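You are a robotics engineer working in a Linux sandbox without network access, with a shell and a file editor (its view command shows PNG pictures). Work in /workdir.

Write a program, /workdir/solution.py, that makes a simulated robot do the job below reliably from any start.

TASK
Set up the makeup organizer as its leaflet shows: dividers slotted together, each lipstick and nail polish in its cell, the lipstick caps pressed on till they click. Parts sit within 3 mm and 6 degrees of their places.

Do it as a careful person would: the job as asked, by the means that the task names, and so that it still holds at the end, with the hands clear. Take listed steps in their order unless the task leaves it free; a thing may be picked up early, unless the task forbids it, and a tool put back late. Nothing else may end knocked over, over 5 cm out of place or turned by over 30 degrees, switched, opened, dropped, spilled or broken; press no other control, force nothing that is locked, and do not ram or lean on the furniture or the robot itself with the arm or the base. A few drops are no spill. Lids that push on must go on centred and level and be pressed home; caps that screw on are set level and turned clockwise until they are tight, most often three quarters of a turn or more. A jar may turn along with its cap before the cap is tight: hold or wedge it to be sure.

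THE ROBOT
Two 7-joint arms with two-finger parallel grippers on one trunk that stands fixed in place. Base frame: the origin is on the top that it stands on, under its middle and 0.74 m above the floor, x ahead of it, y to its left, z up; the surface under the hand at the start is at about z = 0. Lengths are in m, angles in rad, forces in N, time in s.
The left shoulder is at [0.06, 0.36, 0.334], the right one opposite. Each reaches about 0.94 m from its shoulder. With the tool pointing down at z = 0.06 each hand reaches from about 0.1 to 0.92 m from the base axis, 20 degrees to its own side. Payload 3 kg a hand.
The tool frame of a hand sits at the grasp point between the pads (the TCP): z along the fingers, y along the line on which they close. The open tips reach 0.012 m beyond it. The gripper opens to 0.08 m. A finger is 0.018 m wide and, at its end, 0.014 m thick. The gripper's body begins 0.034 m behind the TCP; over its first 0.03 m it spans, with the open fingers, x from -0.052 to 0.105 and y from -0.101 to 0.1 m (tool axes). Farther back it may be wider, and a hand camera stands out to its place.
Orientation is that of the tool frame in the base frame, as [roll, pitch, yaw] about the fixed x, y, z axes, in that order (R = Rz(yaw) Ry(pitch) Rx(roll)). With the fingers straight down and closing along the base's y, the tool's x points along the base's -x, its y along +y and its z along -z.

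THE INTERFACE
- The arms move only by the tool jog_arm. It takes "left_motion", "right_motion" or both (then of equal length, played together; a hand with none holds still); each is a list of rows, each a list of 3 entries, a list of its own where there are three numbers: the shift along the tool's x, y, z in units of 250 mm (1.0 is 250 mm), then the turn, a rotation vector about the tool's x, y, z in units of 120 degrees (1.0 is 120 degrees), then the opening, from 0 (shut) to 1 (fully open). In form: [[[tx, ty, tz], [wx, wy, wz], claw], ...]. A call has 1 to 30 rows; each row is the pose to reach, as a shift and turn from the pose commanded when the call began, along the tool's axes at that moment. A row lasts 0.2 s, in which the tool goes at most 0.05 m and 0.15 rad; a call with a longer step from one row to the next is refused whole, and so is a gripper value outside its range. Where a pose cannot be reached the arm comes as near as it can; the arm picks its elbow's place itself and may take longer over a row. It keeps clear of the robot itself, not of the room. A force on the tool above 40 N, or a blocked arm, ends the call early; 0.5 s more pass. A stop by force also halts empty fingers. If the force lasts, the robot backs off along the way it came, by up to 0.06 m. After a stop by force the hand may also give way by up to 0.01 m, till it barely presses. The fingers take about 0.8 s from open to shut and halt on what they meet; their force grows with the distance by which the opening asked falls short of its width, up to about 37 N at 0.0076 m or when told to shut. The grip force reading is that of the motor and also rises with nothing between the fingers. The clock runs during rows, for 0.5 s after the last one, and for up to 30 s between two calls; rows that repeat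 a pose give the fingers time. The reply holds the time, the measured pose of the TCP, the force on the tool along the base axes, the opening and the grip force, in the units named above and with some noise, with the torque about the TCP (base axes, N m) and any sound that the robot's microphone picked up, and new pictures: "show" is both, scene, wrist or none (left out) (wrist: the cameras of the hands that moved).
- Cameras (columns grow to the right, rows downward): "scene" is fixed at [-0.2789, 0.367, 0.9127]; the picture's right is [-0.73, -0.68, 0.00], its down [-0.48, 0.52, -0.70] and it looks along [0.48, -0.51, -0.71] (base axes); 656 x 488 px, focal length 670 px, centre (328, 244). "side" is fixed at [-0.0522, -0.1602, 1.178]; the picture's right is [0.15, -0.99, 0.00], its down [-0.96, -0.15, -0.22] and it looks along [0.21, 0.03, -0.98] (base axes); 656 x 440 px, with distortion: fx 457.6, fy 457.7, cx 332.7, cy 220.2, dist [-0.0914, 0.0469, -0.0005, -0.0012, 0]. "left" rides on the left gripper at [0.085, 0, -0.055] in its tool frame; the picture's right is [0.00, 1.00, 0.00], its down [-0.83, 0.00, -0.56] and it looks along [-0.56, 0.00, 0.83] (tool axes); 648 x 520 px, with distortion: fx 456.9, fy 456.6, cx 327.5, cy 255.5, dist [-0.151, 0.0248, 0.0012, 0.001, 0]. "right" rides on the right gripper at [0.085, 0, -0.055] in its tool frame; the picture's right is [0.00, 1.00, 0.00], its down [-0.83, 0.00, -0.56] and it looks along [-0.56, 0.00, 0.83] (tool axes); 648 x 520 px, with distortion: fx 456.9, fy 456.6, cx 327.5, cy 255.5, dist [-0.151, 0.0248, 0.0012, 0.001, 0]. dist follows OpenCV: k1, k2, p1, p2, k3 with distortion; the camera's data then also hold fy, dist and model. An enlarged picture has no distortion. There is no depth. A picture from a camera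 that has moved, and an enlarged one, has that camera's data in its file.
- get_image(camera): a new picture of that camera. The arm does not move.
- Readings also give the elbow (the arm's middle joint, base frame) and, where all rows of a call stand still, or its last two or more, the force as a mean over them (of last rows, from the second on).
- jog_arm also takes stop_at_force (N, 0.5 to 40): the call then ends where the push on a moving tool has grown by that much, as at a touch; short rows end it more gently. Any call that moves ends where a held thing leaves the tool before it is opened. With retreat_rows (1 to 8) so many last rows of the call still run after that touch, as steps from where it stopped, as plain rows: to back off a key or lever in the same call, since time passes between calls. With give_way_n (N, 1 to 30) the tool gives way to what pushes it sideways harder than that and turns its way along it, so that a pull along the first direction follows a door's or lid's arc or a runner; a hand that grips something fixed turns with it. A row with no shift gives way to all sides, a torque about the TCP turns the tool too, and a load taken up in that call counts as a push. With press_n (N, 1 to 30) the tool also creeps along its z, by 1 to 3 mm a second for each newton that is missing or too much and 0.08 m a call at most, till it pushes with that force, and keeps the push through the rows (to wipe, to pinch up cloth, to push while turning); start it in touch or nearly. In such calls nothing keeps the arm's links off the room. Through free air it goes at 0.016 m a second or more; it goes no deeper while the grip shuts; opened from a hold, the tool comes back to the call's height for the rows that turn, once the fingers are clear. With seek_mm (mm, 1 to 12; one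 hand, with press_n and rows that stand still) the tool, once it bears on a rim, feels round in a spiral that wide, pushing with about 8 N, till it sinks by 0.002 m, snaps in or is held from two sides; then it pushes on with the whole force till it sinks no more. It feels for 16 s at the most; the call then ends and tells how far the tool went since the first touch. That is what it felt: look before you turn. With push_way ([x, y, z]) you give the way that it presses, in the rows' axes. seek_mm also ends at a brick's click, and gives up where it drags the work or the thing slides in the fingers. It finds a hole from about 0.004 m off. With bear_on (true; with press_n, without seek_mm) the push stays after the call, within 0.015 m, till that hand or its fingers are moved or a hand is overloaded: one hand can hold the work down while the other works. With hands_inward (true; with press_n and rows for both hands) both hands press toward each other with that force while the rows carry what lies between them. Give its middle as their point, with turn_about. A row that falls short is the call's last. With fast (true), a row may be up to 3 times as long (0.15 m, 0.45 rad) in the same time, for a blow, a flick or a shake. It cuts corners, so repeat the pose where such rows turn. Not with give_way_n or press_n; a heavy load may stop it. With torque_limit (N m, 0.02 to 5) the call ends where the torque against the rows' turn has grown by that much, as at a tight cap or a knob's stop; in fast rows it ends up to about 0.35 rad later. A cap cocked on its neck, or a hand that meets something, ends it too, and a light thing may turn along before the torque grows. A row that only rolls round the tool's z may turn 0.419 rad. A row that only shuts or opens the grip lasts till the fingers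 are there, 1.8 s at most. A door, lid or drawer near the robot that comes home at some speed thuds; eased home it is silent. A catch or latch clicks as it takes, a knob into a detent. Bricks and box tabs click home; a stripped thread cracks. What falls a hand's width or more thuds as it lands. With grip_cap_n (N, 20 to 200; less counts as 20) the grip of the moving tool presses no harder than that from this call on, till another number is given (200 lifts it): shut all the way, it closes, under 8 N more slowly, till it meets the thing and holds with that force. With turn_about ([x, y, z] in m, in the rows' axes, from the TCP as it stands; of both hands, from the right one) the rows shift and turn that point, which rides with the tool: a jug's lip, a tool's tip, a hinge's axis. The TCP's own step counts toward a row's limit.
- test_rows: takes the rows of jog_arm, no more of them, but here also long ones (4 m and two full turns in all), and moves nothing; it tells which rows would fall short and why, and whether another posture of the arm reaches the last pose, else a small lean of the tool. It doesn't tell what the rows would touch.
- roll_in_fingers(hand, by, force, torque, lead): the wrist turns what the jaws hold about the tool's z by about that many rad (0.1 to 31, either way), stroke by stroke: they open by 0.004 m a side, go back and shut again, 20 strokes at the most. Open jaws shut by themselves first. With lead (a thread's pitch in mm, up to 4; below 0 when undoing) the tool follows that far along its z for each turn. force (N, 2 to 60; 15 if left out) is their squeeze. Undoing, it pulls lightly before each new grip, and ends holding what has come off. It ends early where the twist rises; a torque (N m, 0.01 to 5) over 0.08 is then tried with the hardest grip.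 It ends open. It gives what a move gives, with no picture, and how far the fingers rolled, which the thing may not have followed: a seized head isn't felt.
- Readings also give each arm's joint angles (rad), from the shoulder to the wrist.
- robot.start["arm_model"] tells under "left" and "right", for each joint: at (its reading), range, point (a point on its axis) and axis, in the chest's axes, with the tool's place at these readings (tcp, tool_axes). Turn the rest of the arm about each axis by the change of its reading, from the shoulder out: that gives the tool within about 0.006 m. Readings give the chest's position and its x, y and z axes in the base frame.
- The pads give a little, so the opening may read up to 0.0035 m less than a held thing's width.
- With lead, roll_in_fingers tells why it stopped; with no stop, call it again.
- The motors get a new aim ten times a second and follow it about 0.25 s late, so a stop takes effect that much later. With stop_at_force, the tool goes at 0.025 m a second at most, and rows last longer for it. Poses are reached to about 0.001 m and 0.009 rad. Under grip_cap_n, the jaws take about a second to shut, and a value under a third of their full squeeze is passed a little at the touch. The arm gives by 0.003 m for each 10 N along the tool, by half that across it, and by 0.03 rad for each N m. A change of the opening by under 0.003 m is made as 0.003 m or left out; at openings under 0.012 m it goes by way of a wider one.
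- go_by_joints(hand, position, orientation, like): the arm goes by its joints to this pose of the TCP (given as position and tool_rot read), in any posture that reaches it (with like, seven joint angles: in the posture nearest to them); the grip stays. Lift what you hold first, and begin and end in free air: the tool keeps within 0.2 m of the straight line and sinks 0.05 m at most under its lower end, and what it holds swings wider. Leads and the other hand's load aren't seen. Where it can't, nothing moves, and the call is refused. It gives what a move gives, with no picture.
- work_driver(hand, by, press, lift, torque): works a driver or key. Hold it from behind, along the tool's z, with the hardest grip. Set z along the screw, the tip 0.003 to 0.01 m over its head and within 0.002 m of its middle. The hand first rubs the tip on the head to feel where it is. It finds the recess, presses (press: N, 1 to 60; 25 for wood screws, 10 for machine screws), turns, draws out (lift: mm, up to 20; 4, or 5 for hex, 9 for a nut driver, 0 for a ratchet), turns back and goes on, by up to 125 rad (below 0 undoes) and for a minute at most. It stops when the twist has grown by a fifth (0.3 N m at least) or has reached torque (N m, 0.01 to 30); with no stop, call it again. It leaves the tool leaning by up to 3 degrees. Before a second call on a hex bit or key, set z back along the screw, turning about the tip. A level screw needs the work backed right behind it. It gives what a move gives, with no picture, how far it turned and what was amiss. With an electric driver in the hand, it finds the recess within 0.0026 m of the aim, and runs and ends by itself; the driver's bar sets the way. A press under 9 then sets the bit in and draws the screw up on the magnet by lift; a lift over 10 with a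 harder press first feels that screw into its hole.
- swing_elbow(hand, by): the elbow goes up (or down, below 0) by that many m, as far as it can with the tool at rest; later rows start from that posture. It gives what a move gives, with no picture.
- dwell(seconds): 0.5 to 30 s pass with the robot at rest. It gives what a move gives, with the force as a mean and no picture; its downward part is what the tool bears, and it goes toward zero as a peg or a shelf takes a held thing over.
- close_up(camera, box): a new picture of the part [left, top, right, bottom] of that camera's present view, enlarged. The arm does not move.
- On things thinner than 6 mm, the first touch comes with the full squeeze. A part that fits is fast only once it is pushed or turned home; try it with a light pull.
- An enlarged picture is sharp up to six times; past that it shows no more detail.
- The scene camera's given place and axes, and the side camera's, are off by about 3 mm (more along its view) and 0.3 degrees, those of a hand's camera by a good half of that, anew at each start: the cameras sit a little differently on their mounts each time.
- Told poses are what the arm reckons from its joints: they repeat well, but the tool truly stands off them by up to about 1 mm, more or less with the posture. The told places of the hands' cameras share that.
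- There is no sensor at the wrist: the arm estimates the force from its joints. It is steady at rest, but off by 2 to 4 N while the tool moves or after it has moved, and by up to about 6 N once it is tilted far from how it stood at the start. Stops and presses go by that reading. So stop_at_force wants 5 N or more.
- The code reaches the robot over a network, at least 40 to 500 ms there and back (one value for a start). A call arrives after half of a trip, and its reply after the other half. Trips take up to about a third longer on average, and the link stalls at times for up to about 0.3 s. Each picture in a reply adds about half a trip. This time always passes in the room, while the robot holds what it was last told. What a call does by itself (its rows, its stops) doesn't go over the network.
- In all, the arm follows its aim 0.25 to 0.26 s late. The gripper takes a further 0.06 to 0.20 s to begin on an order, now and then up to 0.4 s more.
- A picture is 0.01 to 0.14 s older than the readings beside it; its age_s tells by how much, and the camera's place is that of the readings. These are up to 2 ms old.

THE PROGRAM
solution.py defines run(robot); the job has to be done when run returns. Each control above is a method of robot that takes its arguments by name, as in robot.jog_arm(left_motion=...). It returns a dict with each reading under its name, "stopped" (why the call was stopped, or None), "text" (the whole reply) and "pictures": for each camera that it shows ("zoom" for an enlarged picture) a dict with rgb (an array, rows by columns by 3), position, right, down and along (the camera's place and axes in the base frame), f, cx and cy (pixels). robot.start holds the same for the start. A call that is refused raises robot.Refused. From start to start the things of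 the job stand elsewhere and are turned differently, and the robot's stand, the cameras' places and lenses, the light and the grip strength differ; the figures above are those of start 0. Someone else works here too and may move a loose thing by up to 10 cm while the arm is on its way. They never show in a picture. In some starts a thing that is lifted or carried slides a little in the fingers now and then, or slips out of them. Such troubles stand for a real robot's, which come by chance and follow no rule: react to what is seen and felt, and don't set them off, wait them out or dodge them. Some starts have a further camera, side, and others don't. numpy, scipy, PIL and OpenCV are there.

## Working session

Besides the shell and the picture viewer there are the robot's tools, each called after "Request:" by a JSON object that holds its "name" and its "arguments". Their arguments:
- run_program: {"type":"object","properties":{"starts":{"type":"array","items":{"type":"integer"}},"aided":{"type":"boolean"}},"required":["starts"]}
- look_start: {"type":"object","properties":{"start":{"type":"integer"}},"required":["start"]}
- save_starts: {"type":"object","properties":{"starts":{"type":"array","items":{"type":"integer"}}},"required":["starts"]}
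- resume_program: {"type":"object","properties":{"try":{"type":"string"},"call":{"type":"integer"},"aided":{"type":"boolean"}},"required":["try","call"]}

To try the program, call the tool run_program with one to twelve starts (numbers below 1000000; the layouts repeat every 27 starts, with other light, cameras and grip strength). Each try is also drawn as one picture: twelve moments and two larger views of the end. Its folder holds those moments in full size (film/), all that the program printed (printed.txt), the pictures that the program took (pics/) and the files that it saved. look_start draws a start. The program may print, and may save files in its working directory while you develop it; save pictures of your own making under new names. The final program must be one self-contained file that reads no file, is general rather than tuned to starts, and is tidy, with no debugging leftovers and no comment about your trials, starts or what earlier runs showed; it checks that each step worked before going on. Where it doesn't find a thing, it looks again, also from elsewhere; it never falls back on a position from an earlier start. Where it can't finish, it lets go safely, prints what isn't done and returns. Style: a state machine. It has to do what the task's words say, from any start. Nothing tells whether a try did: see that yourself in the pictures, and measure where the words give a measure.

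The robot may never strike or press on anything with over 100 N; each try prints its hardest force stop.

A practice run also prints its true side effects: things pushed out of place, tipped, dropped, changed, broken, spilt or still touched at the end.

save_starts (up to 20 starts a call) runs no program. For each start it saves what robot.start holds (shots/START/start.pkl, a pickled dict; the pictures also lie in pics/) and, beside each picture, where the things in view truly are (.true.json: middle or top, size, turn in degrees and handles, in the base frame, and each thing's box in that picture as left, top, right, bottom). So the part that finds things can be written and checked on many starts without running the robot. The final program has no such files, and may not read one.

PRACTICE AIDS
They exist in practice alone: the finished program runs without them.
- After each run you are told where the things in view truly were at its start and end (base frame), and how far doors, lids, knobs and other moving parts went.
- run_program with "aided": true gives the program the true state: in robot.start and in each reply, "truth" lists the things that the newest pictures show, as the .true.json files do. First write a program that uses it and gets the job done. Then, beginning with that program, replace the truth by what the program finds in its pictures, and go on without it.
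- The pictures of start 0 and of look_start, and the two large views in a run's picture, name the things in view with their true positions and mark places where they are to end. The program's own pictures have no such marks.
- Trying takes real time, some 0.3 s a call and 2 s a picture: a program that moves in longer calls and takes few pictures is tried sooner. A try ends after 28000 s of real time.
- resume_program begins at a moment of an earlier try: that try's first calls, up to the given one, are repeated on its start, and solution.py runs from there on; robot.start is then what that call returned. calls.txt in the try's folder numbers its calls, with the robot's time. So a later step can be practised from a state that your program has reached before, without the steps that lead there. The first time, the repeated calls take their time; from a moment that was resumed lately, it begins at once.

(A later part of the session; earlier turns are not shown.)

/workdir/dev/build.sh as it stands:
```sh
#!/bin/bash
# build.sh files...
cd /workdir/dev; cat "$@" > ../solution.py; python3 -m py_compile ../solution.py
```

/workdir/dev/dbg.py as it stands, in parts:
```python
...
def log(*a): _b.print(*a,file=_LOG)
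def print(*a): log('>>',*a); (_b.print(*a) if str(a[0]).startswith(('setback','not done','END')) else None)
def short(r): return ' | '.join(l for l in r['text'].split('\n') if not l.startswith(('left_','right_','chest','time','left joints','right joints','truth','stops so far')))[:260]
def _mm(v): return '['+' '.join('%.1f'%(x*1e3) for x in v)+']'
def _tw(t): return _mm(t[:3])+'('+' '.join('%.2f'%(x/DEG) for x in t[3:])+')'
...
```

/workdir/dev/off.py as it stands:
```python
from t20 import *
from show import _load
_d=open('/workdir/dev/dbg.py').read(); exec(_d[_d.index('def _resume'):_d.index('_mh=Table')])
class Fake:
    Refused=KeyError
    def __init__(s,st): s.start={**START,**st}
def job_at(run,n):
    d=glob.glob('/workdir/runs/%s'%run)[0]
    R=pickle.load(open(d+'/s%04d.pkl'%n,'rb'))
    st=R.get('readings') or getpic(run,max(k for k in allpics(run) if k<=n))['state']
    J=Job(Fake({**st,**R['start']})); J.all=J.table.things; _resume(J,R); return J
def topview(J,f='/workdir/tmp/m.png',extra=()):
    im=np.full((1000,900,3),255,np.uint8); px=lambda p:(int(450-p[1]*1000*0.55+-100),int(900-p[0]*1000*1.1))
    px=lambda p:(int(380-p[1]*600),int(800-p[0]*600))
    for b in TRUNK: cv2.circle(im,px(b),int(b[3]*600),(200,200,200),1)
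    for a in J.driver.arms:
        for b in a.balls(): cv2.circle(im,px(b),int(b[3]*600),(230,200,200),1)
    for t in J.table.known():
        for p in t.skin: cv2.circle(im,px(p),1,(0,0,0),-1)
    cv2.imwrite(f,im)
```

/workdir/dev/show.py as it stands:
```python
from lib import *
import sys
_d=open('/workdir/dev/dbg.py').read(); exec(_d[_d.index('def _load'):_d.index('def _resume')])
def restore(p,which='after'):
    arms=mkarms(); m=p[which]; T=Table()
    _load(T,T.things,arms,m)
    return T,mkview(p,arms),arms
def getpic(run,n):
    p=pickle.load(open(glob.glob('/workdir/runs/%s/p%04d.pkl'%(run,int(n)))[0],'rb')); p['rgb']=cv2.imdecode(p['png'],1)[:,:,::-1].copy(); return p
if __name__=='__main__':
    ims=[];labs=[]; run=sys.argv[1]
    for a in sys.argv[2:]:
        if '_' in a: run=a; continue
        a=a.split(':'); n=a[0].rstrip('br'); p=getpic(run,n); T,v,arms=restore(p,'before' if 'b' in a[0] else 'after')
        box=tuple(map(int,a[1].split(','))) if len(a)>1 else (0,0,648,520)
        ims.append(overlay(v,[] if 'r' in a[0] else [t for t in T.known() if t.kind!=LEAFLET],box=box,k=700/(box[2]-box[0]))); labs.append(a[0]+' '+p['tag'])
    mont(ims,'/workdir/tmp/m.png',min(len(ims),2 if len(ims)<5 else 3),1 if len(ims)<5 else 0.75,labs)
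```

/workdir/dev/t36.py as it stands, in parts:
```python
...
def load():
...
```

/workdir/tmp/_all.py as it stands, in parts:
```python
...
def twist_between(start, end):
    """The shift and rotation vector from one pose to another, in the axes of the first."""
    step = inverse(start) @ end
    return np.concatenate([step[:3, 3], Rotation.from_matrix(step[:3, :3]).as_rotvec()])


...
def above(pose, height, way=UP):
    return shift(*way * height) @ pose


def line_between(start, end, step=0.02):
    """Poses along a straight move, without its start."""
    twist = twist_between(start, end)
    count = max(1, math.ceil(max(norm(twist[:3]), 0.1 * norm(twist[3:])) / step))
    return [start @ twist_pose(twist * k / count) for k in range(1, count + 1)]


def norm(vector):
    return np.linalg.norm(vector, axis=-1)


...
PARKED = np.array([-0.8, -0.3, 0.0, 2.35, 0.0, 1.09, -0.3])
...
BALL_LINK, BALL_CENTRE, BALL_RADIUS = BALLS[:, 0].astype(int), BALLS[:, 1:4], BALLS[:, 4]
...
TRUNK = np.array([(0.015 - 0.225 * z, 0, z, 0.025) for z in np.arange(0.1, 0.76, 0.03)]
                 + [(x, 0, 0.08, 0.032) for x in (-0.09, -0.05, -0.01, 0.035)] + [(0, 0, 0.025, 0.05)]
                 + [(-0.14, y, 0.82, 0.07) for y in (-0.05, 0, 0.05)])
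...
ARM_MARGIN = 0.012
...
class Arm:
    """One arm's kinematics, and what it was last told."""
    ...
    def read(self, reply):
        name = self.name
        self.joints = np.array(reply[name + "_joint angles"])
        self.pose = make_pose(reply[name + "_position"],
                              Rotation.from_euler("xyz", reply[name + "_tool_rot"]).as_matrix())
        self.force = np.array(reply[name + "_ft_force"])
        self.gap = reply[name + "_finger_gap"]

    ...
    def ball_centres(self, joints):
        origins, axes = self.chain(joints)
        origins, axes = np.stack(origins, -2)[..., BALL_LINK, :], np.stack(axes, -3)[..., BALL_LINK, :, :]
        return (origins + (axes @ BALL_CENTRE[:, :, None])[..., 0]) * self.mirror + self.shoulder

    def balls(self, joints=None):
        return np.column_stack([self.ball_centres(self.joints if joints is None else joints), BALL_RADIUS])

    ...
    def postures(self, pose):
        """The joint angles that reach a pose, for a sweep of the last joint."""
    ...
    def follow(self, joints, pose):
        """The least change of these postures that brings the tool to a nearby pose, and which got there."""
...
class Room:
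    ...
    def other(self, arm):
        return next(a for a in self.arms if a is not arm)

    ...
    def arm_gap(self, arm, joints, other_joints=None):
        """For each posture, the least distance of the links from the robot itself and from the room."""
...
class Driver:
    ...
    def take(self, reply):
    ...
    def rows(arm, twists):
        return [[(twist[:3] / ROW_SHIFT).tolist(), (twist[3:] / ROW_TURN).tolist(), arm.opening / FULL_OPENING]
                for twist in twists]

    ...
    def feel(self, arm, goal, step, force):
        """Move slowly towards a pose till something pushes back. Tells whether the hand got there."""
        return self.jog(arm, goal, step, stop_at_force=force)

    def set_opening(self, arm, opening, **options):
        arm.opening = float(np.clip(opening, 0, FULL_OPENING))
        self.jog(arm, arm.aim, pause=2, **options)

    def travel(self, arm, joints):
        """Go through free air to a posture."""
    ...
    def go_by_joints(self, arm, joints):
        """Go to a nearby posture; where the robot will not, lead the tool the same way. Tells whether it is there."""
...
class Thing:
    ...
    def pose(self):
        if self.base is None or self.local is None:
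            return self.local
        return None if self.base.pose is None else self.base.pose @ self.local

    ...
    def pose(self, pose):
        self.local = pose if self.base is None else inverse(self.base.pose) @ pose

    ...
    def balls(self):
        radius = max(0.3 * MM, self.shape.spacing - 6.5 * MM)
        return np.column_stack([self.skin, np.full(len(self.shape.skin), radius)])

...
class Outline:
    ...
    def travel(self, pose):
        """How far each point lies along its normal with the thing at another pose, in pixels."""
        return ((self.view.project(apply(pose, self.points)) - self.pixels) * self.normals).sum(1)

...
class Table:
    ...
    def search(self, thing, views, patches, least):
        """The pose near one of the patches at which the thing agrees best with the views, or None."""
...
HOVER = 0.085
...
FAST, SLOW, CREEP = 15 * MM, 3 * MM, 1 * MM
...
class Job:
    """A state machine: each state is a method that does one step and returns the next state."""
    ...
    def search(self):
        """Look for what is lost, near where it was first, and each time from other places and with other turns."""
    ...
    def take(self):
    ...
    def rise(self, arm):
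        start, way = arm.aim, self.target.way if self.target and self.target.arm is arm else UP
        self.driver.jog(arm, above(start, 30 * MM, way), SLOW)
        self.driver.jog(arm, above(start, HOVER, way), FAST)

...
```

```bash
cd /workdir/dev; cat > /tmp/a.py <<'EOF'
from off import *
import re
np.set_printoptions(precision=3,suppress=True,linewidth=200)
cases=[]
for d in sorted(glob.glob('/workdir/runs/02[0-9]*')+glob.glob('/workdir/runs/01[89]*')):
    run=os.path.basename(d)
    for l in open(d+'/log.txt'):
        m=re.match(r'\s+#(\d+) \S+ jog (\w) .*would meet the (robot|other)',l)
        if m and os.path.exists(d+'/s%04d.pkl'%int(m[1])):
            R=pickle.load(open(d+'/s%04d.pkl'%int(m[1]),'rb'))
            if not R.get('readings'): continue
            cases.append((run,int(m[1]),m[2],m[3],R))
print(len(cases))
out=[]
for run,n,h,what,R in cases:
    st={**START,**R['readings'],**R['start']}
    arms=[Arm(x,st) for x in('left','right')]
    for a in arms:a.read(st)
    arm=arms[h=='r']; oth=arms[h!='r']
    b=arm.balls(); mv=np.flatnonzero(BALL_LINK>=2)
    def near(balls,idx=mv):
        D=norm(b[idx,None,:3]-balls[:,:3])-b[idx,None,3]-balls[:,3]
        i,j=np.unravel_index(D.argmin(),D.shape); return '%3.0f b%d(L%d)-%d'%(D.min()*1e3,idx[i],BALL_LINK[idx[i]],j)
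    own=arm.balls()[BALL_LINK<=1]
    print(run,n,h,what,'q',arm.joints,'\n     trunk',near(TRUNK),'| other',near(oth.balls()),'| own',near(own,np.flatnonzero(BALL_LINK>=5)),'| tcp',arm.pose[:3,3]-arm.shoulder*(1,1,0))
EOF
./py /tmp/a.py
```

```text
25
019_start17 353 l robot q [ 0.916  0.552  0.621  2.168 -0.785  0.401  0.571] 
     trunk  28 b25(L5)-5 | other  34 b28(L6)-9 | own 280 b22(L5)-6 | tcp [-0.011 -0.589  0.1  ]
019_start17 361 l robot q [ 1.004  0.518  0.534  2.18  -0.684  0.367  0.504] 
     trunk  25 b25(L5)-5 | other  34 b27(L6)-9 | own 280 b22(L5)-6 | tcp [-0.011 -0.589  0.1  ]
019_start17 363 l other q [ 0.855  0.347  0.723  2.21  -0.466  0.497  0.344] 
     trunk  27 b25(L5)-8 | other  18 b29(L7)-9 | own 280 b21(L5)-6 | tcp [-0.011 -0.589  0.18 ]
019_start17 369 l robot q [ 1.007  0.518  0.531  2.18  -0.679  0.367  0.501] 
     trunk  25 b25(L5)-5 | other  34 b28(L6)-9 | own 280 b22(L5)-6 | tcp [-0.01  -0.589  0.1  ]
019_start17 371 l other q [ 0.86   0.347  0.716  2.21  -0.464  0.496  0.342] 
     trunk  28 b25(L5)-8 | other  17 b29(L7)-9 | own 280 b21(L5)-6 | tcp [-0.011 -0.589  0.18 ]
022_start12 480 l robot q [ 1.557  0.555 -0.021  1.997 -0.946  1.173 -0.618] 
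     trunk  36 b24(L5)-6 | other  32 b28(L6)-4 | own 293 b22(L5)-6 | tcp [ 0.147 -0.527  0.102]
022_start12 482 l other q [ 1.548  0.443 -0.003  2.019 -0.915  1.239 -0.686] 
     trunk  37 b24(L5)-8 | other   9 b27(L6)-9 | own 291 b22(L5)-6 | tcp [ 0.147 -0.527  0.156]
022_start12 490 l robot q [ 0.445  1.52   1.45   1.965 -1.974  2.269 -0.518] 
     trunk  59 b25(L5)-5 | other  29 b28(L6)-4 | own 301 b22(L5)-4 | tcp [ 0.147 -0.528  0.102]
022_start12 492 l other q [ 0.431  1.688  1.635  2.005 -2.142  2.491 -0.641] 
     trunk  58 b25(L5)-6 | other   9 b27(L6)-9 | own 298 b22(L5)-4 | tcp [ 0.146 -0.528  0.154]
022_start12 501 l robot q [ 0.744  0.831  0.916  1.951 -1.391  1.637 -0.456] 
     trunk  63 b25(L5)-5 | other  29 b28(L6)-4 | own 310 b22(L5)-6 | tcp [ 0.147 -0.527  0.102]
022_start12 503 l other q [ 1.333  0.461  0.229  2.007 -0.997  1.307 -0.642] 
     trunk  45 b24(L5)-8 | other   9 b27(L6)-9 | own 296 b22(L5)-6 | tcp [ 0.147 -0.527  0.155]
022_start12 518 l robot q [ 0.974  0.682  0.63   1.997 -1.29   1.48  -0.506] 
     trunk  48 b25(L5)-4 | other  40 b28(L6)-4 | own 299 b22(L5)-6 | tcp [ 0.152 -0.517  0.095]
022_start12 534 l robot q [ 0.499  1.234  1.283  1.96  -1.723  2.028 -0.456] 
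     trunk  62 b25(L5)-5 | other  31 b28(L6)-4 | own 308 b23(L5)-4 | tcp [ 0.149 -0.523  0.1  ]
022_start12 536 l other q [ 1.466  0.436  0.082  2.026 -0.946  1.267 -0.679] 
     trunk  40 b24(L5)-8 | other   9 b27(L6)-9 | own 291 b22(L5)-6 | tcp [ 0.149 -0.523  0.158]
022_start15 628 r robot q [-2.531  0.155  1.557  3.032 -0.513  0.761 -3.   ] 
     trunk 307 b11(L2)-11 | other 567 b8(L2)-9 | own  83 b25(L5)-4 | tcp [ 0.094 -0.131  0.058]
022_start17 345 l robot q [ 0.915  0.552  0.62   2.169 -0.796  0.398  0.578] 
     trunk  28 b25(L5)-5 | other  35 b27(L6)-9 | own 280 b22(L5)-6 | tcp [-0.01  -0.589  0.1  ]
022_start17 521 l robot q [-1.354  0.614  1.518  2.813 -1.562  0.56   1.609] 
     trunk 270 b35(L7)-26 | other 427 b30(L7)-9 | own 111 b24(L5)-6 | tcp [ 0.327 -0.163  0.114]
022_start17 714 r robot q [-2.128  0.122  1.62   3.033 -0.552  0.754 -3.063] 
     trunk 312 b11(L2)-11 | other 557 b8(L2)-9 | own  79 b25(L5)-4 | tcp [ 0.141 -0.087  0.058]
022_start17 726 r robot q [-1.834  0.152  1.04   3.032 -0.356  0.661 -2.948] 
     trunk 309 b8(L2)-7 | other 549 b8(L2)-9 | own  86 b25(L5)-4 | tcp [ 0.121 -0.098  0.043]
022_start20 621 l robot q [ 0.449  1.072  1.011  1.773 -0.621  0.738 -1.159] 
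     trunk 197 b33(L7)-26 | other  35 b25(L5)-9 | own 341 b21(L5)-6 | tcp [ 0.106 -0.656  0.093]
022_start20 629 l robot q [ 0.342  1.286  1.196  1.735 -0.934  0.888 -0.998] 
     trunk 199 b33(L7)-26 | other  40 b27(L6)-9 | own 346 b21(L5)-6 | tcp [ 0.107 -0.657  0.093]
022_start21 864 r robot q [-2.714  1.072  1.92   3.033 -0.785  1.649 -2.459] 
     trunk 321 b11(L2)-9 | other 570 b8(L2)-9 | own  75 b24(L5)-6 | tcp [ 0.109 -0.072  0.159]
022_start21 874 r robot q [-2.473  0.426  1.731  3.032 -0.649  1.044 -2.773] 
     trunk 319 b11(L2)-11 | other 566 b8(L2)-9 | own  88 b34(L7)-2 | tcp [ 0.118 -0.074  0.083]
022_start3 585 l robot q [ 1.377  0.471  0.187  2.194  0.906  0.264 -1.609] 
     trunk  74 b22(L5)-11 | other  48 b27(L6)-9 | own 273 b21(L5)-6 | tcp [ 0.02  -0.588  0.089]
022_start3 596 l robot q [ 1.042  0.515  0.49   2.244  0.463  0.168 -1.288] 
     trunk  69 b25(L5)-6 | other  47 b27(L6)-9 | own 271 b21(L5)-6 | tcp [ 0.02  -0.587  0.089]
```

```bash
cd /workdir/dev; ./lg 022_start17 703 745 'jog|>>|APPR|TAKE|CARRY'; ./lg 022_start15 616 632 'jog|>>|APPR|TAKE|CARRY|fit'; cat resume.py; cat exp8.py | head -40
```

```text
APPROACH #703 [1200s] cap right tilt 34
#704 1205.8 jog r p[295.8 -82.4 171.7] F[0.1, 0.6, -0.8] gap 53.0/0
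#713 1217.8 jog r p[245.0 -448.2 102.4] F[-0.7, -0.2, 0.2] gap 53.0/0
#714 1223.5 jog r p[200.6 -446.7 58.2] F[-0.7, 0.5, -0.4] gap 53.0/0 right hand out of reach, approached as far as the arm can: row 23 (row 23: the arm would meet the rob
714 >> setback: the hand met something above the cap
#715 1227.0 jog r p[230.7 -448.2 88.7] F[-0.1, -0.3, -0.4] gap 53.0/0
#716 1228.8 jog r p[285.8 -450.5 142.9] F[0.3, -0.5, -0.8] gap 53.0/0
APPROACH #716 [1229s] cap right tilt 34
#717 1235.3 jog r p[285.8 -450.6 143.0] F[0.2, -0.6, -0.8] gap 60.1/0
#721 1237.8 jog r p[230.3 -491.7 102.9] F[0.1, 0.2, -1.4] gap 60.1/0
#722 1243.2 jog r p[189.1 -463.9 53.2] F[0.0, 0.7, 0.6] gap 60.1/0
#725 1244.2 jog r p[189.3 -464.0 53.2] F[0.0, 0.7, 0.5] gap 60.1/0
TAKE #725 [1244s]
#726 1246.8 jog r p[180.8 -458.5 42.6] F[0.3, 0.8, -0.8] gap 60.1/0 right hand out of reach, approached as far as the arm can: row 7 (row 7: the arm would meet the robot'
726 >> setback: the hand met something on its way to the cap
#727 1250.4 jog r p[205.8 -474.9 72.3] F[-0.4, 0.1, -1.1] gap 60.1/0
#728 1252.1 jog r p[251.0 -506.0 128.1] F[0.1, 1.1, 0.0] gap 60.1/0
APPROACH #728 [1252s] cap right tilt 34
#729 1257.5 jog r p[250.9 -505.9 127.8] F[0.1, 1.1, 0.0] gap 53.0/0
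#744 1278.1 jog r p[245.3 -447.4 102.4] F[-0.3, 0.4, -0.1] gap 53.0/0
#745 1283.5 jog r p[195.1 -446.1 52.5] F[0.9, 0.9, -0.6] gap 53.0/0
616 fit orange capped lipstick s=0.67 d[0.4 0.6 0.2](-0.0) vs [0.2 0.0 -0.9] tilt 0/0
APPROACH #616 [1118s] cap right tilt 34
#617 1126.0 jog r p[346.7 -134.6 170.8] F[-1.1, 0.1, -0.2] gap 53.0/0
625 fit cap s=0.80 d[-0.5 -0.6 -0.1](-0.2) vs [-228.1 -336.8 -51.3] tilt 90/0
626 fit cap s=0.88 d[-0.1 -0.1 0.1](-0.3) vs [-228.2 -336.9 -51.2] tilt 90/0
#627 1140.7 jog r p[191.8 -515.7 102.2] F[0.0, -0.6, -1.8] gap 53.0/0
#628 1146.6 jog r p[153.7 -491.0 57.6] F[2.3, -0.3, -1.2] gap 53.0/0 right hand out of reach, approached as far as the arm can: row 23 (row 23: the arm would meet the rob
628 >> setback: the hand met something above the cap
#629 1150.2 jog r p[179.4 -507.3 87.6] F[0.7, 0.0, -0.2] gap 53.0/0
#630 1152.1 jog r p[225.4 -536.5 143.0] F[1.6, -0.5, -1.3] gap 53.0/0
630 >> setback: no way to take the cap
630 >> setback: no way to take the cap
630 >> setback: no way to take the cap
630 >> setback: no way to take the cap
630 >> setback: no way to take the cap
630 >> setback: no way to take the cap
630 >> setback: no way to take the cap
630 >> setback: no way to take the cap
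630 >> setback: no way to take the cap
630 >> setback: no way to take the cap
630 >> setback: no way to take the cap
630 >> END stopped by dev hook
630 >> END t=1152 real=1614 setbacks=12
# resume.py RUN N [state] [extra.py]: build a dev solution that goes on from call N of that run
import sys,glob,pickle,base64,os
run,n=sys.argv[1],int(sys.argv[2]); R=pickle.load(open(glob.glob('/workdir/runs/%s/s%04d.pkl'%(run,n))[0],'rb')); R['n']=n
if len(sys.argv)>3 and sys.argv[3]!='-': R['state']=sys.argv[3]
open('/workdir/tmp/res.py','w').write('\nimport base64\nRESUME=pickle.loads(base64.b64decode(%r))\n'%base64.b64encode(pickle.dumps(R)))
os.system('./build.sh src/*.py dbg.py ../tmp/res.py '+' '.join(sys.argv[4:])); print(R['state'])
def _exp(s):
    global SKEWS
    D=s.driver; caps=[t for t in s.table.parts if t.kind==CAP]
    for k,(sk,pit) in enumerate([(20,0),(40,0),(40,25),(-40,-25),(-20,38),(55,0),(-40,38),(70,0),(40,12),(-40,0)]):
        SKEWS=np.radians([sk]); P=s.planner(); best=None
        for cap in caps[k%4:]+caps[:k%4]:
            G=[g for g in P.grasps(cap) if g.cost>3*abs(SKEWS[0]) and g.opening>0.04 and g.width<.03 and abs(tilt(g.pose)/DEG-abs(pit))<2 and abs(g.pose[:3,1]@cap.pose[:3,2])>0.2]
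            best=next(P.picks(G),None)
            if best: break
        if not best: log('none',sk,pit); continue
        s.begin(best,None)
        try:
            s.approach(); arm=s.arm; p0=cap.pose; m0=cap.middle
            D.feel(arm,s.grasp.pose,SLOW,12); D.set_opening(arm,0); gap=arm.gap; D.jog(arm,arm.aim,pause=4); g2=arm.gap
            D.set_opening(arm,s.grasp.opening); s.rise(arm); cap.pose=s.grasp.pose@s.grasp.hold
            m1=cap.pose; s.look_closely(arm,cap)
            _b.print('skew',sk,'pitch',pit,'gap %.1f %.1f'%(gap*1e3,g2*1e3),'off',_tw(twist_between(m1,cap.pose)))
        except Setback as e: _b.print(sk,pit,e); s.recover(); s.table.lost() and s.search()
Job.experiment=_exp
```

```bash
cd /workdir/dev; cat > /tmp/a.py <<'EOF'
from off import *
np.set_printoptions(precision=3,suppress=True,linewidth=200)
for run,n in (('022_start15',616),('022_start17',703),('022_start17',716),('022_start21',864)):
    J=job_at(run,n); arm=J.arm; T=J.target
    print(run,n,'cost',T.cost,'way',T.way,'joints',T.joints, 'pose',T.pose[:3,3]-arm.shoulder*(1,1,0))
    q=T.joints[None]
    for p in line_between(above(T.pose,HOVER,T.way),T.pose,0.02):
        q,ok=arm.follow(q,p); ps=arm.postures(p); g=J.room.arm_gap(arm,ps,PARKED); ps=ps[g>ARM_MARGIN]
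        print('   ',p[:3,3],q[0],ok,'q4 range',ps[:,3].min().round(2),ps[:,3].max().round(2))
print(arm.limits)
EOF
./py /tmp/a.py
```

```text
022_start15 616 cost 4.744097392261465 way [ 0.841 -0.54   1.   ] joints [-2.627  0.981  1.553  2.848 -1.01   1.476 -2.537] pose [ 0.06  -0.109  0.017]
    [ 0.182 -0.509  0.09 ] [-2.643  0.973  1.51   2.878 -1.057  1.449 -2.533] [ True] q4 range 2.83 2.98
    [ 0.171 -0.502  0.078] [-2.655  0.963  1.463  2.905 -1.108  1.422 -2.53 ] [ True] q4 range 2.87 3.01
    [ 0.161 -0.495  0.066] [-2.663  0.951  1.409  2.929 -1.163  1.394 -2.525] [ True] q4 range 2.89 3.04
    [ 0.151 -0.489  0.054] [-2.666  0.939  1.35   2.95  -1.223  1.366 -2.519] [ True] q4 range 2.92 3.04
    [ 0.141 -0.482  0.042] [-2.665  0.927  1.283  2.967 -1.286  1.339 -2.511] [ True] q4 range 2.95 3.03
    [ 0.131 -0.476  0.03 ] [-2.658  0.917  1.21   2.981 -1.355  1.313 -2.501] [ True] q4 range 2.57 3.03
    [ 0.12  -0.469  0.017] [-2.647  0.911  1.132  2.99  -1.427  1.291 -2.49 ] [ True] q4 range 2.58 3.04
022_start17 703 cost 4.342444572299984 way [ 0.999 -0.043  1.   ] joints [-2.177  0.903  1.576  2.857 -0.999  1.437 -2.627] pose [ 0.1   -0.085  0.017]
    [ 0.233 -0.448  0.09 ] [-2.191  0.894  1.533  2.886 -1.047  1.408 -2.623] [ True] q4 range 2.84 2.98
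    [ 0.22  -0.447  0.078] [-2.2    0.882  1.484  2.912 -1.098  1.379 -2.619] [ True] q4 range 2.87 3.01
    [ 0.208 -0.447  0.066] [-2.205  0.87   1.429  2.935 -1.154  1.349 -2.613] [ True] q4 range 2.9 3.04
    [ 0.196 -0.446  0.054] [-2.205  0.857  1.366  2.955 -1.214  1.319 -2.606] [ True] q4 range 2.93 3.03
    [ 0.184 -0.446  0.042] [-2.198  0.845  1.296  2.97  -1.279  1.291 -2.596] [ True] q4 range 2.95 3.03
    [ 0.172 -0.445  0.03 ] [-2.187  0.836  1.219  2.982 -1.349  1.265 -2.585] [ True] q4 range 2.57 3.03
    [ 0.16  -0.445  0.017] [-2.171  0.833  1.137  2.99  -1.423  1.243 -2.571] [ True] q4 range 2.58 3.04
022_start17 716 cost 3.2462147891508417 way [ 0.825 -0.565  1.   ] joints [-2.482  0.525  1.645  2.858 -0.623  1.108 -2.691] pose [ 0.1   -0.085  0.017]
    [ 0.22  -0.486  0.09 ] [-2.462  0.504  1.597  2.891 -0.649  1.056 -2.687] [ True] q4 range 2.78 2.93
    [ 0.21  -0.479  0.078] [-2.429  0.479  1.536  2.921 -0.677  1.001 -2.683] [ True] q4 range 2.82 2.96
    [ 0.2   -0.472  0.066] [-2.378  0.454  1.457  2.949 -0.707  0.942 -2.676] [ True] q4 range 2.85 2.99
    [ 0.19  -0.465  0.054] [-2.305  0.432  1.354  2.973 -0.746  0.882 -2.664] [ True] q4 range 2.88 3.02
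    [ 0.18  -0.458  0.042] [-2.212  0.423  1.227  2.991 -0.802  0.826 -2.639] [ True] q4 range 2.91 3.03
    [ 0.17  -0.452  0.03 ] [-2.114  0.434  1.085  3.003 -0.882  0.78  -2.598] [ True] q4 range 2.93 3.03
    [ 0.16  -0.445  0.017] [-2.025  0.463  0.944  3.007 -0.984  0.746 -2.54 ] [ True] q4 range 2.54 3.04
022_start21 864 cost 3.769308982138001 way [ 0.915 -0.403  1.   ] joints [-2.331  1.169  1.65   2.772 -0.857  1.706 -2.363] pose [ 0.102 -0.066  0.066]
    [ 0.229 -0.456  0.139] [-2.358  1.168  1.619  2.81  -0.896  1.685 -2.362] [ True] q4 range 2.76 2.9
    [ 0.217 -0.451  0.126] [-2.383  1.165  1.584  2.846 -0.937  1.664 -2.363] [ True] q4 range 2.8 2.94
    [ 0.206 -0.446  0.114] [-2.407  1.16   1.546  2.88  -0.982  1.642 -2.364] [ True] q4 range 2.84 2.98
    [ 0.195 -0.441  0.102] [-2.429  1.151  1.502  2.912 -1.031  1.619 -2.365] [ True] q4 range 2.87 3.02
    [ 0.184 -0.436  0.09 ] [-2.449  1.14   1.454  2.941 -1.084  1.595 -2.366] [ True] q4 range 2.9 3.04
    [ 0.173 -0.431  0.078] [-2.465  1.126  1.401  2.968 -1.141  1.57  -2.367] [ True] q4 range 2.93 3.03
    [ 0.162 -0.426  0.066] [-2.477  1.11   1.341  2.992 -1.202  1.545 -2.367] [ True] q4 range 2.96 3.04
[[-2.862  2.862]
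 [-1.728  1.728]
 [-2.862  2.862]
 [ 0.105  3.037]
 [-2.862  2.862]
 [-0.576  3.124]
 [-3.648  2.077]]
```

```bash
cd /workdir/dev; ls /workdir/runs/022_start17 | grep -v '^[ps][0-9]'; grep go_by /workdir/runs/022_start17/calls.txt | sed -n '100,102p' | cut -c1-400; ./lg 022_start17 745 760 'jog|>>|APPR|TAKE|CARRY'; cat > /tmp/a.py <<'EOF'
from off import *
np.set_printoptions(precision=3,suppress=True,linewidth=200)
for n in (728,748,752):
  try:
    J=job_at('022_start17',n); print(n,J.arm.joints,J.target.joints,J.target.cost)
  except Exception as e: print(n,e)
EOF
./py /tmp/a.py; ls /workdir/runs/022_start17/s07*
```

```text
calls.txt
film
film.png
log.txt
pics
printed.txt
solution.py
239 408.6 s go_by_joints
240 410.7 s go_by_joints
241 412.8 s go_by_joints
#745 1283.5 jog r p[195.1 -446.1 52.5] F[0.9, 0.9, -0.6] gap 53.0/0
#748 1284.5 jog r p[194.1 -446.5 52.3] F[0.8, 0.5, -0.1] gap 53.0/0
TAKE #748 [1284s]
#749 1288.5 jog r p[159.8 -446.0 17.4] F[0.2, 1.0, -0.3] gap 53.0/0
#750 1290.0 jog r p[159.8 -446.0 17.4] F[0.1, 0.9, -0.1] gap 23.2/35
#751 1293.6 jog r p[189.5 -446.4 47.3] F[-1.3, 0.3, -1.6] gap 23.2/35
#752 1295.3 jog r p[244.6 -447.3 103.3] F[0.2, 0.3, -1.2] gap 23.2/35
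CARRY #752 [1295s]
728 [-1.695 -0.274  1.126  2.812  0.246  1.073 -3.388] [ 1.621  1.485 -1.429  2.834  1.132  1.676  1.962] 4.9340707613828165
748 [ 1.67   1.398 -1.208  2.948  1.337  1.541  1.963] [ 1.621  1.485 -1.429  2.834  1.132  1.676  1.962] 4.9340707613828165
752 [ 1.616  1.443 -1.438  2.84   1.114  1.639  1.974] [ 1.621  1.485 -1.429  2.834  1.132  1.676  1.962] 4.9340707613828165
/workdir/runs/022_start17/s0703.pkl
/workdir/runs/022_start17/s0714.pkl
/workdir/runs/022_start17/s0716.pkl
/workdir/runs/022_start17/s0725.pkl
/workdir/runs/022_start17/s0726.pkl
/workdir/runs/022_start17/s0728.pkl
/workdir/runs/022_start17/s0748.pkl
/workdir/runs/022_start17/s0752.pkl
/workdir/runs/022_start17/s0761.pkl
/workdir/runs/022_start17/s0768.pkl
/workdir/runs/022_start17/s0770.pkl
/workdir/runs/022_start17/s0785.pkl
/workdir/runs/022_start17/s0789.pkl
/workdir/runs/022_start17/s0796.pkl
```

```bash
cd /workdir/dev; cat > /tmp/a.py <<'EOF'
from off import *
import re
np.set_printoptions(precision=2,suppress=True,linewidth=200)
ok=[];bad=[]
for d in sorted(glob.glob('/workdir/runs/022*')+glob.glob('/workdir/runs/019*')):
    run=os.path.basename(d); calls={}
    for l in open(d+'/calls.txt'):
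        w=l.split()
        if w and w[0].isdigit(): calls[int(w[0])]=w[3]
    for n,c in calls.items():
        if c=='go_by_joints' and calls.get(n+1)=='get_image' and os.path.exists(d+'/p%04d.pkl'%(n+1)):
            P=pickle.load(open(d+'/p%04d.pkl'%(n+1),'rb')); h=P['camera']; ok.append((run,n,h,np.array(P['state'][h+'_joint angles'])))
    for l in open(d+'/log.txt'):
        m=re.search(r'go_by_joints missed (\w+) \[([^]]*)\] \[([^]]*)\] (.*)',l)
        if m: bad.append((run,m[1],np.array(m[2].split(),float),m[4]))
print(len(ok))
pickle.dump((ok,bad),open('/workdir/tmp/gbj.pkl','wb'))
for o in sorted(ok,key=lambda o:-o[3][3])[:12]: print(o)
seen=set()
for b in bad:
    k=tuple(b[2].round(1))
    if k not in seen: seen.add(k); print('BAD',b)
EOF
./py /tmp/a.py
```

```text
1708
('022_start0', 178, 'left', array([ 0.37, -0.24,  0.44,  3.01,  0.29,  0.36, -1.04]))
('019_start0', 164, 'left', array([ 1.11, -0.24, -0.48,  3.  , -0.31,  0.36, -0.64]))
('022_start20', 363, 'right', array([ 0.5 , -0.34, -0.97,  3.  , -0.48,  0.65, -2.73]))
('019_start2', 341, 'right', array([ 1.4 ,  1.56, -1.53,  3.  ,  1.01,  1.86,  1.99]))
('022_start2', 401, 'right', array([-1.05, -0.28,  0.74,  3.  ,  0.51,  0.64, -3.14]))
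('022_start21', 383, 'right', array([ 0.33, -0.27, -0.76,  3.  , -0.4 ,  0.64, -2.97]))
('022_start1', 26, 'right', array([ 0.93, -0.15,  0.07,  2.99, -0.68,  0.45, -0.74]))
('022_start1', 30, 'right', array([-0.35, -1.14,  0.76,  2.99,  1.17,  1.65,  0.82]))
('019_start1', 27, 'right', array([ 0.99, -0.16,  0.01,  2.99, -0.7 ,  0.47, -0.73]))
('019_start1', 31, 'right', array([-0.33, -1.11,  0.74,  2.99,  1.15,  1.62,  0.82]))
('019_start14', 439, 'right', array([-0.94, -0.32,  1.11,  2.99,  1.33,  0.99,  0.35]))
('022_start15', 238, 'left', array([ 0.53, -0.17,  0.  ,  2.99, -0.2 ,  0.52, -3.47]))
BAD ('019_start15', 'left', array([ 1.43,  0.05, -0.01,  2.28,  0.24,  0.62, -0.77]), 'None')
BAD ('022_start0', 'right', array([-0.4 ,  1.61,  1.65,  2.95, -1.49,  2.53, -3.13]), 'None')
BAD ('022_start0', 'right', array([-0.71,  0.89,  2.04,  2.99, -1.23,  1.82, -3.31]), 'None')
BAD ('022_start0', 'right', array([-0.67,  1.14,  1.97,  2.98, -1.31,  2.05, -3.27]), 'None')
BAD ('022_start0', 'right', array([-0.6 ,  0.79,  1.93,  2.99, -1.24,  1.75, -3.29]), 'None')
BAD ('022_start12', 'left', array([ 1.01,  0.66,  0.59,  1.96, -1.2 ,  1.42, -0.5 ]), 'None')
BAD ('022_start12', 'left', array([ 0.5 ,  1.27,  1.31,  1.95, -1.75,  2.05, -0.46]), 'None')
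BAD ('022_start12', 'left', array([ 0.44,  1.54,  1.46,  1.97, -2.  ,  2.28, -0.52]), 'None')
BAD ('022_start15', 'left', array([ 1.45,  0.05, -0.03,  2.28,  0.24,  0.62, -0.81]), 'None')
BAD ('022_start17', 'left', array([-1.32,  0.6 ,  1.52,  2.84, -1.56,  0.62,  1.6 ]), 'None')
BAD ('022_start19', 'right', array([-2.02,  1.58,  1.58,  2.96, -1.08,  2.09, -2.33]), 'None')
BAD ('022_start19', 'right', array([-2.07,  1.22,  1.73,  2.99, -0.94,  1.8 , -2.49]), 'None')
BAD ('022_start21', 'right', array([-2.61,  1.7 ,  1.58,  2.98, -1.03,  2.14, -2.16]), 'None')
BAD ('022_start21', 'right', array([-2.64,  1.35,  1.75,  3.  , -0.91,  1.87, -2.31]), 'None')
```

```bash
cd /workdir/dev; cat > /tmp/a.py <<'EOF'
from off import *
import re
np.set_printoptions(precision=0,suppress=True,linewidth=220)
ok,bad=pickle.load(open('/workdir/tmp/gbj.pkl','rb'))
J=job_at('022_start15',616); A={a.name:a for a in J.driver.arms}
# all reached postures
allok=[(h,q) for _,_,h,q in ok]
for f in glob.glob('/workdir/runs/022*/s*.pkl'):
    R=pickle.load(open(f,'rb'))
    if R['state'] in('carry','check','take','insert'):
        h=R['model']['job']['arm']
        if h: allok.append((h,np.array(R['readings'][h+'_joint angles'])))
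stops=[]
for d in sorted(glob.glob('/workdir/runs/022*')+glob.glob('/workdir/runs/019*')):
    for l in open(d+'/log.txt'):
        m=re.match(r'\s+#(\d+) \S+ jog (\w) .*would meet the (robot|other)',l)
        if m and os.path.exists(d+'/s%04d.pkl'%int(m[1])):
            R=pickle.load(open(d+'/s%04d.pkl'%int(m[1]),'rb')); h='left' if m[2]=='l' else 'right'
            if R.get('readings'): stops.append((os.path.basename(d)+m[3],h,np.array(R['readings'][h+'_joint angles'])))
idx=list(range(21,36))
def feat(h,q,own):
    a=A[h]; s=(a if own else J.room.other(a)).shoulder; c=a.ball_centres(q)[idx]
    d=c-s; d[:,2]=np.maximum(d[:,2],0); return norm(d)*1e3
for own in (1,0):
    F=np.array([feat(h,q,own) for h,q in allok]); print('own' if own else 'other',len(F)); print(' '*22,np.array(idx,float)); print(' '*18,'min',F.min(0)); print(' '*18,'5th',np.sort(F,0)[4])
    seen=set()
    for r,h,q,*_ in bad+stops:
        f=feat(h,q,own); k=tuple((f/15).round())
        if f.min()<200 and k not in seen: seen.add(k); print('%-22s'%(r+('B' if _ else '')),f)
pickle.dump((allok,bad,stops),open('/workdir/tmp/gbj2.pkl','wb'))
EOF
./py /tmp/a.py
```

```text
own 2568
                       [21. 22. 23. 24. 25. 26. 27. 28. 29. 30. 31. 32. 33. 34. 35.]
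                   min [247. 193. 143. 129. 160. 215. 159. 157. 163. 141. 155. 168. 137. 147. 156.]
                   5th [249. 210. 177. 170. 191. 222. 198. 187. 200. 208. 174. 180. 200. 162. 175.]
022_start0B            [259. 203. 151. 138. 174. 242. 260. 280. 239. 302. 156. 227. 302. 147. 237.]
022_start0B            [251. 197. 146. 132. 166. 228. 260. 278. 242. 307. 161. 233. 308. 154. 247.]
022_start0B            [253. 198. 146. 133. 167. 231. 259. 277. 244. 310. 164. 236. 312. 158. 253.]
022_start0B            [252. 197. 147. 134. 167. 229. 260. 280. 239. 302. 156. 227. 301. 147. 237.]
022_start17B           [278. 225. 177. 170. 203. 274. 307. 299. 319. 370. 299. 329. 377. 304. 262.]
022_start19B           [256. 205. 159. 149. 180. 236. 251. 279. 214. 218. 180. 181. 205. 162. 233.]
022_start19B           [251. 202. 161. 150. 178. 228. 253. 281. 216. 219. 182. 182. 206. 163. 233.]
022_start21B           [253. 203. 159. 148. 178. 231. 243. 272. 206. 199. 184. 171. 184. 167. 225.]
022_start21B           [249. 200. 159. 149. 176. 223. 247. 275. 210. 203. 189. 176. 189. 172. 231.]
022_start15robot       [244. 207. 181. 174. 185. 207. 265. 289. 233. 240. 200. 203. 228. 183. 261.]
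022_start17robot       [284. 231. 185. 179. 214. 284. 316. 306. 333. 386. 313. 346. 395. 320. 281.]
022_start17robot       [244. 205. 177. 170. 182. 207. 264. 288. 234. 249. 192. 205. 238. 175. 261.]
022_start17robot       [244. 212. 192. 188. 192. 202. 263. 288. 231. 222. 214. 200. 208. 199. 260.]
022_start21robot       [244. 198. 161. 150. 174. 214. 248. 275. 212. 205. 192. 179. 191. 175. 235.]
022_start21robot       [244. 202. 170. 162. 182. 211. 259. 287. 223. 217. 197. 188. 202. 180. 242.]
other 2568
                       [21. 22. 23. 24. 25. 26. 27. 28. 29. 30. 31. 32. 33. 34. 35.]
                   min [333. 293. 234. 203. 206. 199. 145. 136. 160. 142. 147. 149. 138. 138. 149.]
                   5th [347. 311. 259. 229. 209. 210. 158. 144. 166. 150. 152. 157. 144. 146. 161.]
022_start12B           [355. 337. 325. 299. 249. 195. 142. 134. 163. 246. 144. 192. 262. 165. 248.]
022_start12B           [378. 356. 337. 303. 247. 192. 142. 134. 163. 246. 144. 192. 262. 165. 248.]
022_start12B           [388. 363. 341. 305. 249. 196. 142. 134. 163. 246. 145. 192. 262. 166. 248.]
022_start15B           [520. 467. 413. 358. 293. 317. 256. 287. 219. 218. 212. 199. 212. 206. 278.]
019_start17robot       [393. 372. 355. 330. 288. 249. 175. 184. 160. 173. 162. 148. 169. 158. 229.]
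019_start17robot       [392. 370. 353. 328. 287. 251. 175. 184. 160. 173. 162. 148. 169. 157. 228.]
019_start17other       [444. 412. 381. 342. 287. 258. 180. 203. 160. 173. 162. 149. 169. 158. 229.]
019_start17other       [444. 411. 381. 341. 286. 258. 180. 202. 160. 173. 163. 149. 169. 158. 229.]
022_start12robot       [351. 335. 324. 301. 252. 202. 144. 136. 164. 247. 144. 192. 263. 165. 248.]
022_start12other       [385. 359. 338. 305. 252. 205. 143. 135. 164. 247. 145. 192. 263. 166. 248.]
022_start12robot       [361. 342. 328. 300. 247. 192. 142. 134. 163. 246. 145. 192. 262. 166. 248.]
022_start12other       [384. 358. 337. 304. 251. 203. 143. 134. 164. 247. 146. 193. 263. 167. 249.]
022_start12robot       [354. 341. 333. 310. 261. 203. 155. 149. 175. 260. 151. 204. 277. 172. 253.]
022_start12robot       [380. 358. 340. 306. 250. 195. 145. 136. 167. 251. 149. 197. 267. 170. 252.]
022_start12other       [388. 362. 341. 307. 254. 207. 146. 137. 167. 251. 149. 196. 267. 170. 252.]
022_start20robot       [438. 383. 325. 275. 222. 262. 207. 226. 179. 185. 167. 156. 176. 156. 225.]
022_start20robot       [461. 406. 349. 297. 237. 269. 208. 227. 180. 185. 169. 157. 175. 158. 226.]
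022_start3robot        [383. 327. 272. 230. 203. 253. 209. 227. 184. 210. 150. 163. 204. 138. 228.]
022_start3robot        [393. 344. 296. 261. 235. 270. 209. 226. 184. 210. 150. 163. 204. 138. 229.]
```

```bash
cd /workdir/dev; cat > /tmp/a.py <<'EOF'
from off import *
np.set_printoptions(precision=0,suppress=True,linewidth=220)
ok,bad=pickle.load(open('/workdir/tmp/gbj.pkl','rb'))
J=job_at('022_start15',616); A={a.name:a for a in J.driver.arms}
idx=list(range(21,36))
def feat(h,q,own):
    a=A[h]; s=(a if own else J.room.other(a)).shoulder; c=a.ball_centres(q)[idx]
    d=c-s; d[:,2]=np.maximum(d[:,2],0); return norm(d)*1e3, c[:,2]*1e3
L=sorted([(feat(h,q,1)[0][3],r,n,h,q) for r,n,h,q in ok],key=lambda x:x[0])[:8]
for d,r,n,h,q in L: print(r,n,feat(h,q,1)[0][:6],feat(h,q,1)[1][:6],['%.2f'%x for x in q])
for r,h,q,_ in bad:
    if feat(h,q,1)[0][3]<200: print('B',r,feat(h,q,1)[0][:6],feat(h,q,1)[1][:6],['%.2f'%x for x in q])
EOF
./py /tmp/a.py | awk '!s[$0]++'
cat > exp9.py <<'EOF'
def _exp(s):
    D=s.driver; arm=s.arm; goal=s.target.pose
    def st(tag): _b.print(tag,_mm(arm.pose[:3,3]),arm.joints,D.reply[arm.name+'_elbow'],short(D.reply)[:200])
    st('start')
    tw=twist_between(arm.aim,above(goal,0.01,s.target.way))
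    r=D.robot.test_rows(**{arm.name+'_motion':D.rows(arm,[tw])}); _b.print(r['text'][:600])
    D.take(D.robot.swing_elbow(hand=arm.name,by=-0.1)); st('swung')
    for h in (0.02,0.005):
        ok=D.feel(arm,above(goal,h,s.target.way),SLOW,12); st('feel %s'%ok)
        if not ok:
            D.take(D.robot.swing_elbow(hand=arm.name,by=-0.1)); st('swung')
    D.take(D.robot.swing_elbow(hand=arm.name,by=-0.1)); st('swung')
    ok=D.feel(arm,above(goal,0.002,s.target.way),SLOW,12); st('feel %s'%ok)
    s.rise(arm); st('rise')
Job.experiment=_exp
EOF
./py resume.py 022_start15 628 experiment exp9.py
```

```text
022_start19 64 [259. 204. 153. 141. 177. 242.] [570. 511. 449. 399. 349. 390.] ['1.10', '-0.42', '0.11', '2.95', '-1.80', '0.43', '-0.84']
019_start18 621 [269. 217. 173. 165. 194. 258.] [523. 469. 411. 356. 293. 314.] ['0.53', '-0.06', '-0.13', '2.90', '-1.16', '0.74', '-0.47']
019_start1 27 [252. 209. 177. 170. 190. 227.] [529. 478. 423. 368. 304. 319.] ['0.99', '-0.16', '0.01', '2.99', '-0.70', '0.47', '-0.73']
022_start1 26 [251. 210. 178. 171. 191. 227.] [527. 476. 421. 367. 303. 317.] ['0.93', '-0.15', '0.07', '2.99', '-0.68', '0.45', '-0.74']
022_start17 710 [276. 229. 190. 186. 218. 271.] [446. 431. 412. 382. 337. 317.] ['-2.17', '0.91', '1.57', '2.86', '-1.00', '1.44', '-2.62']
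022_start20 363 [250. 214. 191. 186. 204. 224.] [525. 488. 446. 397. 333. 326.] ['0.50', '-0.34', '-0.97', '3.00', '-0.48', '0.65', '-2.73']
022_start15 624 [278. 231. 193. 188. 221. 274.] [433. 421. 406. 380. 338. 314.] ['-2.62', '0.98', '1.55', '2.85', '-1.01', '1.48', '-2.54']
022_start19 521 [266. 227. 197. 193. 216. 254.] [526. 474. 419. 364. 300. 317.] ['0.38', '-0.09', '0.24', '2.91', '-0.70', '0.87', '-0.36']
B 022_start0 [259. 203. 151. 138. 174. 242.] [343. 346. 349. 352. 356. 355.] ['-0.40', '1.61', '1.65', '2.95', '-1.49', '2.53', '-3.13']
B 022_start0 [251. 197. 146. 132. 166. 228.] [506. 472. 436. 403. 365. 379.] ['-0.71', '0.89', '2.04', '2.99', '-1.23', '1.82', '-3.31']
B 022_start0 [253. 198. 146. 133. 167. 231.] [472. 448. 423. 402. 379. 393.] ['-0.67', '1.14', '1.97', '2.98', '-1.31', '2.05', '-3.27']
B 022_start0 [252. 197. 147. 134. 167. 229.] [498. 464. 427. 390. 346. 354.] ['-0.60', '0.79', '1.93', '2.99', '-1.24', '1.75', '-3.29']
B 022_start17 [278. 225. 177. 170. 203. 274.] [480. 436. 388. 342. 289. 304.] ['-1.32', '0.60', '1.52', '2.84', '-1.56', '0.62', '1.60']
B 022_start19 [256. 205. 159. 149. 180. 236.] [335. 354. 372. 377. 372. 337.] ['-2.02', '1.58', '1.58', '2.96', '-1.08', '2.09', '-2.33']
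B 022_start19 [251. 202. 161. 150. 178. 228.] [420. 421. 420. 406. 379. 350.] ['-2.07', '1.22', '1.73', '2.99', '-0.94', '1.80', '-2.49']
B 022_start21 [253. 203. 159. 148. 178. 231.] [315. 341. 368. 380. 382. 342.] ['-2.61', '1.70', '1.58', '2.98', '-1.03', '2.14', '-2.16']
B 022_start21 [249. 200. 159. 149. 176. 223.] [401. 410. 417. 411. 392. 360.] ['-2.64', '1.35', '1.75', '3.00', '-0.91', '1.87', '-2.31']
experiment
```

Request:
{"name": "resume_program", "arguments": {"try": "022_start15", "call": 628, "aided": true}}

```text
start 15: the program ran to its end; ended at 1156 s after 10 calls; force stops 0; side effects: none; picture: runs/023_start15/film.png
truly, at the start (base frame, m): makeup organizer middle [0.369, -0.114, 0.017], turned -92.0 degrees; long divider middle [0.353, 0.094, 0.022], turned -73.0 degrees; short divider middle [0.315, 0.082, 0.022], turned -73.0 degrees; short divider middle [0.277, 0.071, 0.022], turned -73.0 degrees; short divider middle [0.238, 0.059, 0.022], turned -73.0 degrees; red lipstick middle [0.249, -0.055, 0.033], turned -15.0 degrees; red nail polish middle [0.351, -0.339, 0.036], turned -85.0 degrees; pink lipstick middle [0.256, -0.103, 0.033], turned -43.0 degrees; pink nail polish middle [0.192, -0.35, 0.036], turned 11.0 degrees; orange lipstick middle [0.285, -0.479, 0.033], turned -125.0 degrees; orange nail polish middle [0.614, -0.295, 0.036], turned 112.0 degrees; purple lipstick middle [0.191, -0.141, 0.033], turned -55.0 degrees; purple nail polish middle [0.288, -0.334, 0.036], turned -37.0 degrees; lipstick cap middle [0.263, -0.228, 0.012], turned 24.0 degrees; lipstick cap middle [0.467, -0.113, 0.012], turned -141.0 degrees; lipstick cap middle [0.115, -0.237, 0.012], turned -140.0 degrees
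truly, at the end (base frame, m): makeup organizer middle [0.369, -0.114, 0.017], turned -92.0 degrees; long divider middle [0.365, -0.114, 0.024], turned -92.0 degrees; short divider middle [0.368, -0.115, 0.024], turned -2.0 degrees; short divider middle [0.371, -0.074, 0.024], turned -2.0 degrees; short divider middle [0.367, -0.154, 0.024], turned -2.0 degrees; red lipstick middle [0.351, -0.055, 0.043], turned 118.0 degrees; red nail polish middle [0.351, -0.339, 0.036], turned -85.0 degrees; pink lipstick middle [0.349, -0.093, 0.043], turned -31.0 degrees; pink nail polish middle [0.192, -0.35, 0.036], turned 11.0 degrees; orange lipstick middle [0.348, -0.134, 0.043], turned -52.0 degrees; orange nail polish middle [0.614, -0.295, 0.036], turned 112.0 degrees; purple lipstick middle [0.346, -0.174, 0.043], turned 77.0 degrees; purple nail polish middle [0.288, -0.334, 0.036], turned -37.0 degrees; lipstick cap middle [0.349, -0.093, 0.063], turned -41.0 degrees; lipstick cap middle [0.351, -0.055, 0.063], turned -37.0 degrees; lipstick cap middle [0.348, -0.134, 0.063], turned -61.0 degrees
start [153.3 -492.0 58.1] [-2.543  0.157  1.567  3.03  -0.52   0.764 -2.993] [0.066, -0.456, 0.646] right hand out of reach, approached as far as the arm can: row 23 (row 23: the arm would meet the robot's body; short by 0.004 m and 0.0 rad)
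right hand would fall short: row 1 (row 1: the arm would meet the robot's body; short by 0.042 m and 0.017 rad; another posture of the arm reaches the last pose)
swung [153.3 -492.0 58.1] [-2.545  0.157  1.567  3.03  -0.52   0.764 -2.993] [0.0649, -0.4561, 0.6459] right hand out of reach, approached as far as the arm can: row 1
feel False [153.3 -492.1 58.1] [-2.545  0.157  1.567  3.03  -0.52   0.764 -2.993] [0.0649, -0.4561, 0.6459] right hand out of reach, approached as far as the arm can: row 2 (row 2: the arm would meet the robot's body; short by 0.006 m and 0.0 rad)
swung [153.3 -492.1 58.1] [-2.545  0.157  1.567  3.03  -0.52   0.764 -2.993] [0.0649, -0.4561, 0.6459] right hand out of reach, approached as far as the arm can: row 1
feel False [153.3 -492.1 58.1] [-2.545  0.157  1.567  3.03  -0.52   0.764 -2.993] [0.0649, -0.4561, 0.6459] right hand out of reach, approached as far as the arm can: row 2 (row 2: the arm would meet the robot's body; short by 0.006 m and 0.0 rad)
swung [153.3 -492.1 58.1] [-2.545  0.157  1.567  3.03  -0.52   0.764 -2.993] [0.0649, -0.4561, 0.6459] right hand out of reach, approached as far as the arm can: row 1
swung [153.3 -492.1 58.1] [-2.545  0.157  1.567  3.03  -0.52   0.764 -2.993] [0.0649, -0.4561, 0.6459] right hand out of reach, approached as far as the arm can: row 1
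feel False [153.3 -492.1 58.1] [-2.545  0.157  1.567  3.03  -0.52   0.764 -2.993] [0.0649, -0.4561, 0.6459] right hand out of reach, approached as far as the arm can: row 2 (row 2: the arm would meet the robot's body; short by 0.006 m and 0.0 rad)
rise [224.9 -538.0 143.1] [-2.677  0.571  1.81   2.775 -0.611  1.285 -2.796] [-0.042, -0.5011, 0.6111] 
END t=1156 real=1213 setbacks=0
```

```bash
cd /workdir/dev; cat > exp9.py <<'EOF'
def _exp(s):
    D=s.driver; arm=s.arm; goal=s.target.pose
    def st(tag): _b.print(tag,'%.1f'%D.reply['time'],_mm(arm.pose[:3,3]),arm.joints,arm.force,short(D.reply)[:200])
    st('start'); s.rise(arm); D.travel(arm,s.target.joints); st('hover')
    for h in (0.06,0.04,0.02,0.01,0.0):
        p=above(goal,h,s.target.way); q=arm.joints[None]
        for b in line_between(arm.aim,p,0.02): q,ok=arm.follow(q,b)
        try:
            D.take(D.robot.go_by_joints(hand=arm.name,position=p[:3,3].tolist(),like=q[0].tolist(),orientation=Rotation.from_matrix(p[:3,:3]).as_euler("xyz").tolist())); arm.aim=p
            st('gbj %s %s'%(_tw(twist_between(p,arm.pose)),arm.joints-q[0]))
        except D.robot.Refused as e:
            _b.print('refused',h,e); ok=D.feel(arm,p,SLOW,12); st('feel %s'%ok)
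    D.set_opening(arm,0); st('shut %.1f'%(arm.gap*1e3))
    s.rise(arm); st('rise')
Job.experiment=_exp
EOF
./py resume.py 022_start15 628 experiment exp9.py
```

```text
experiment
```

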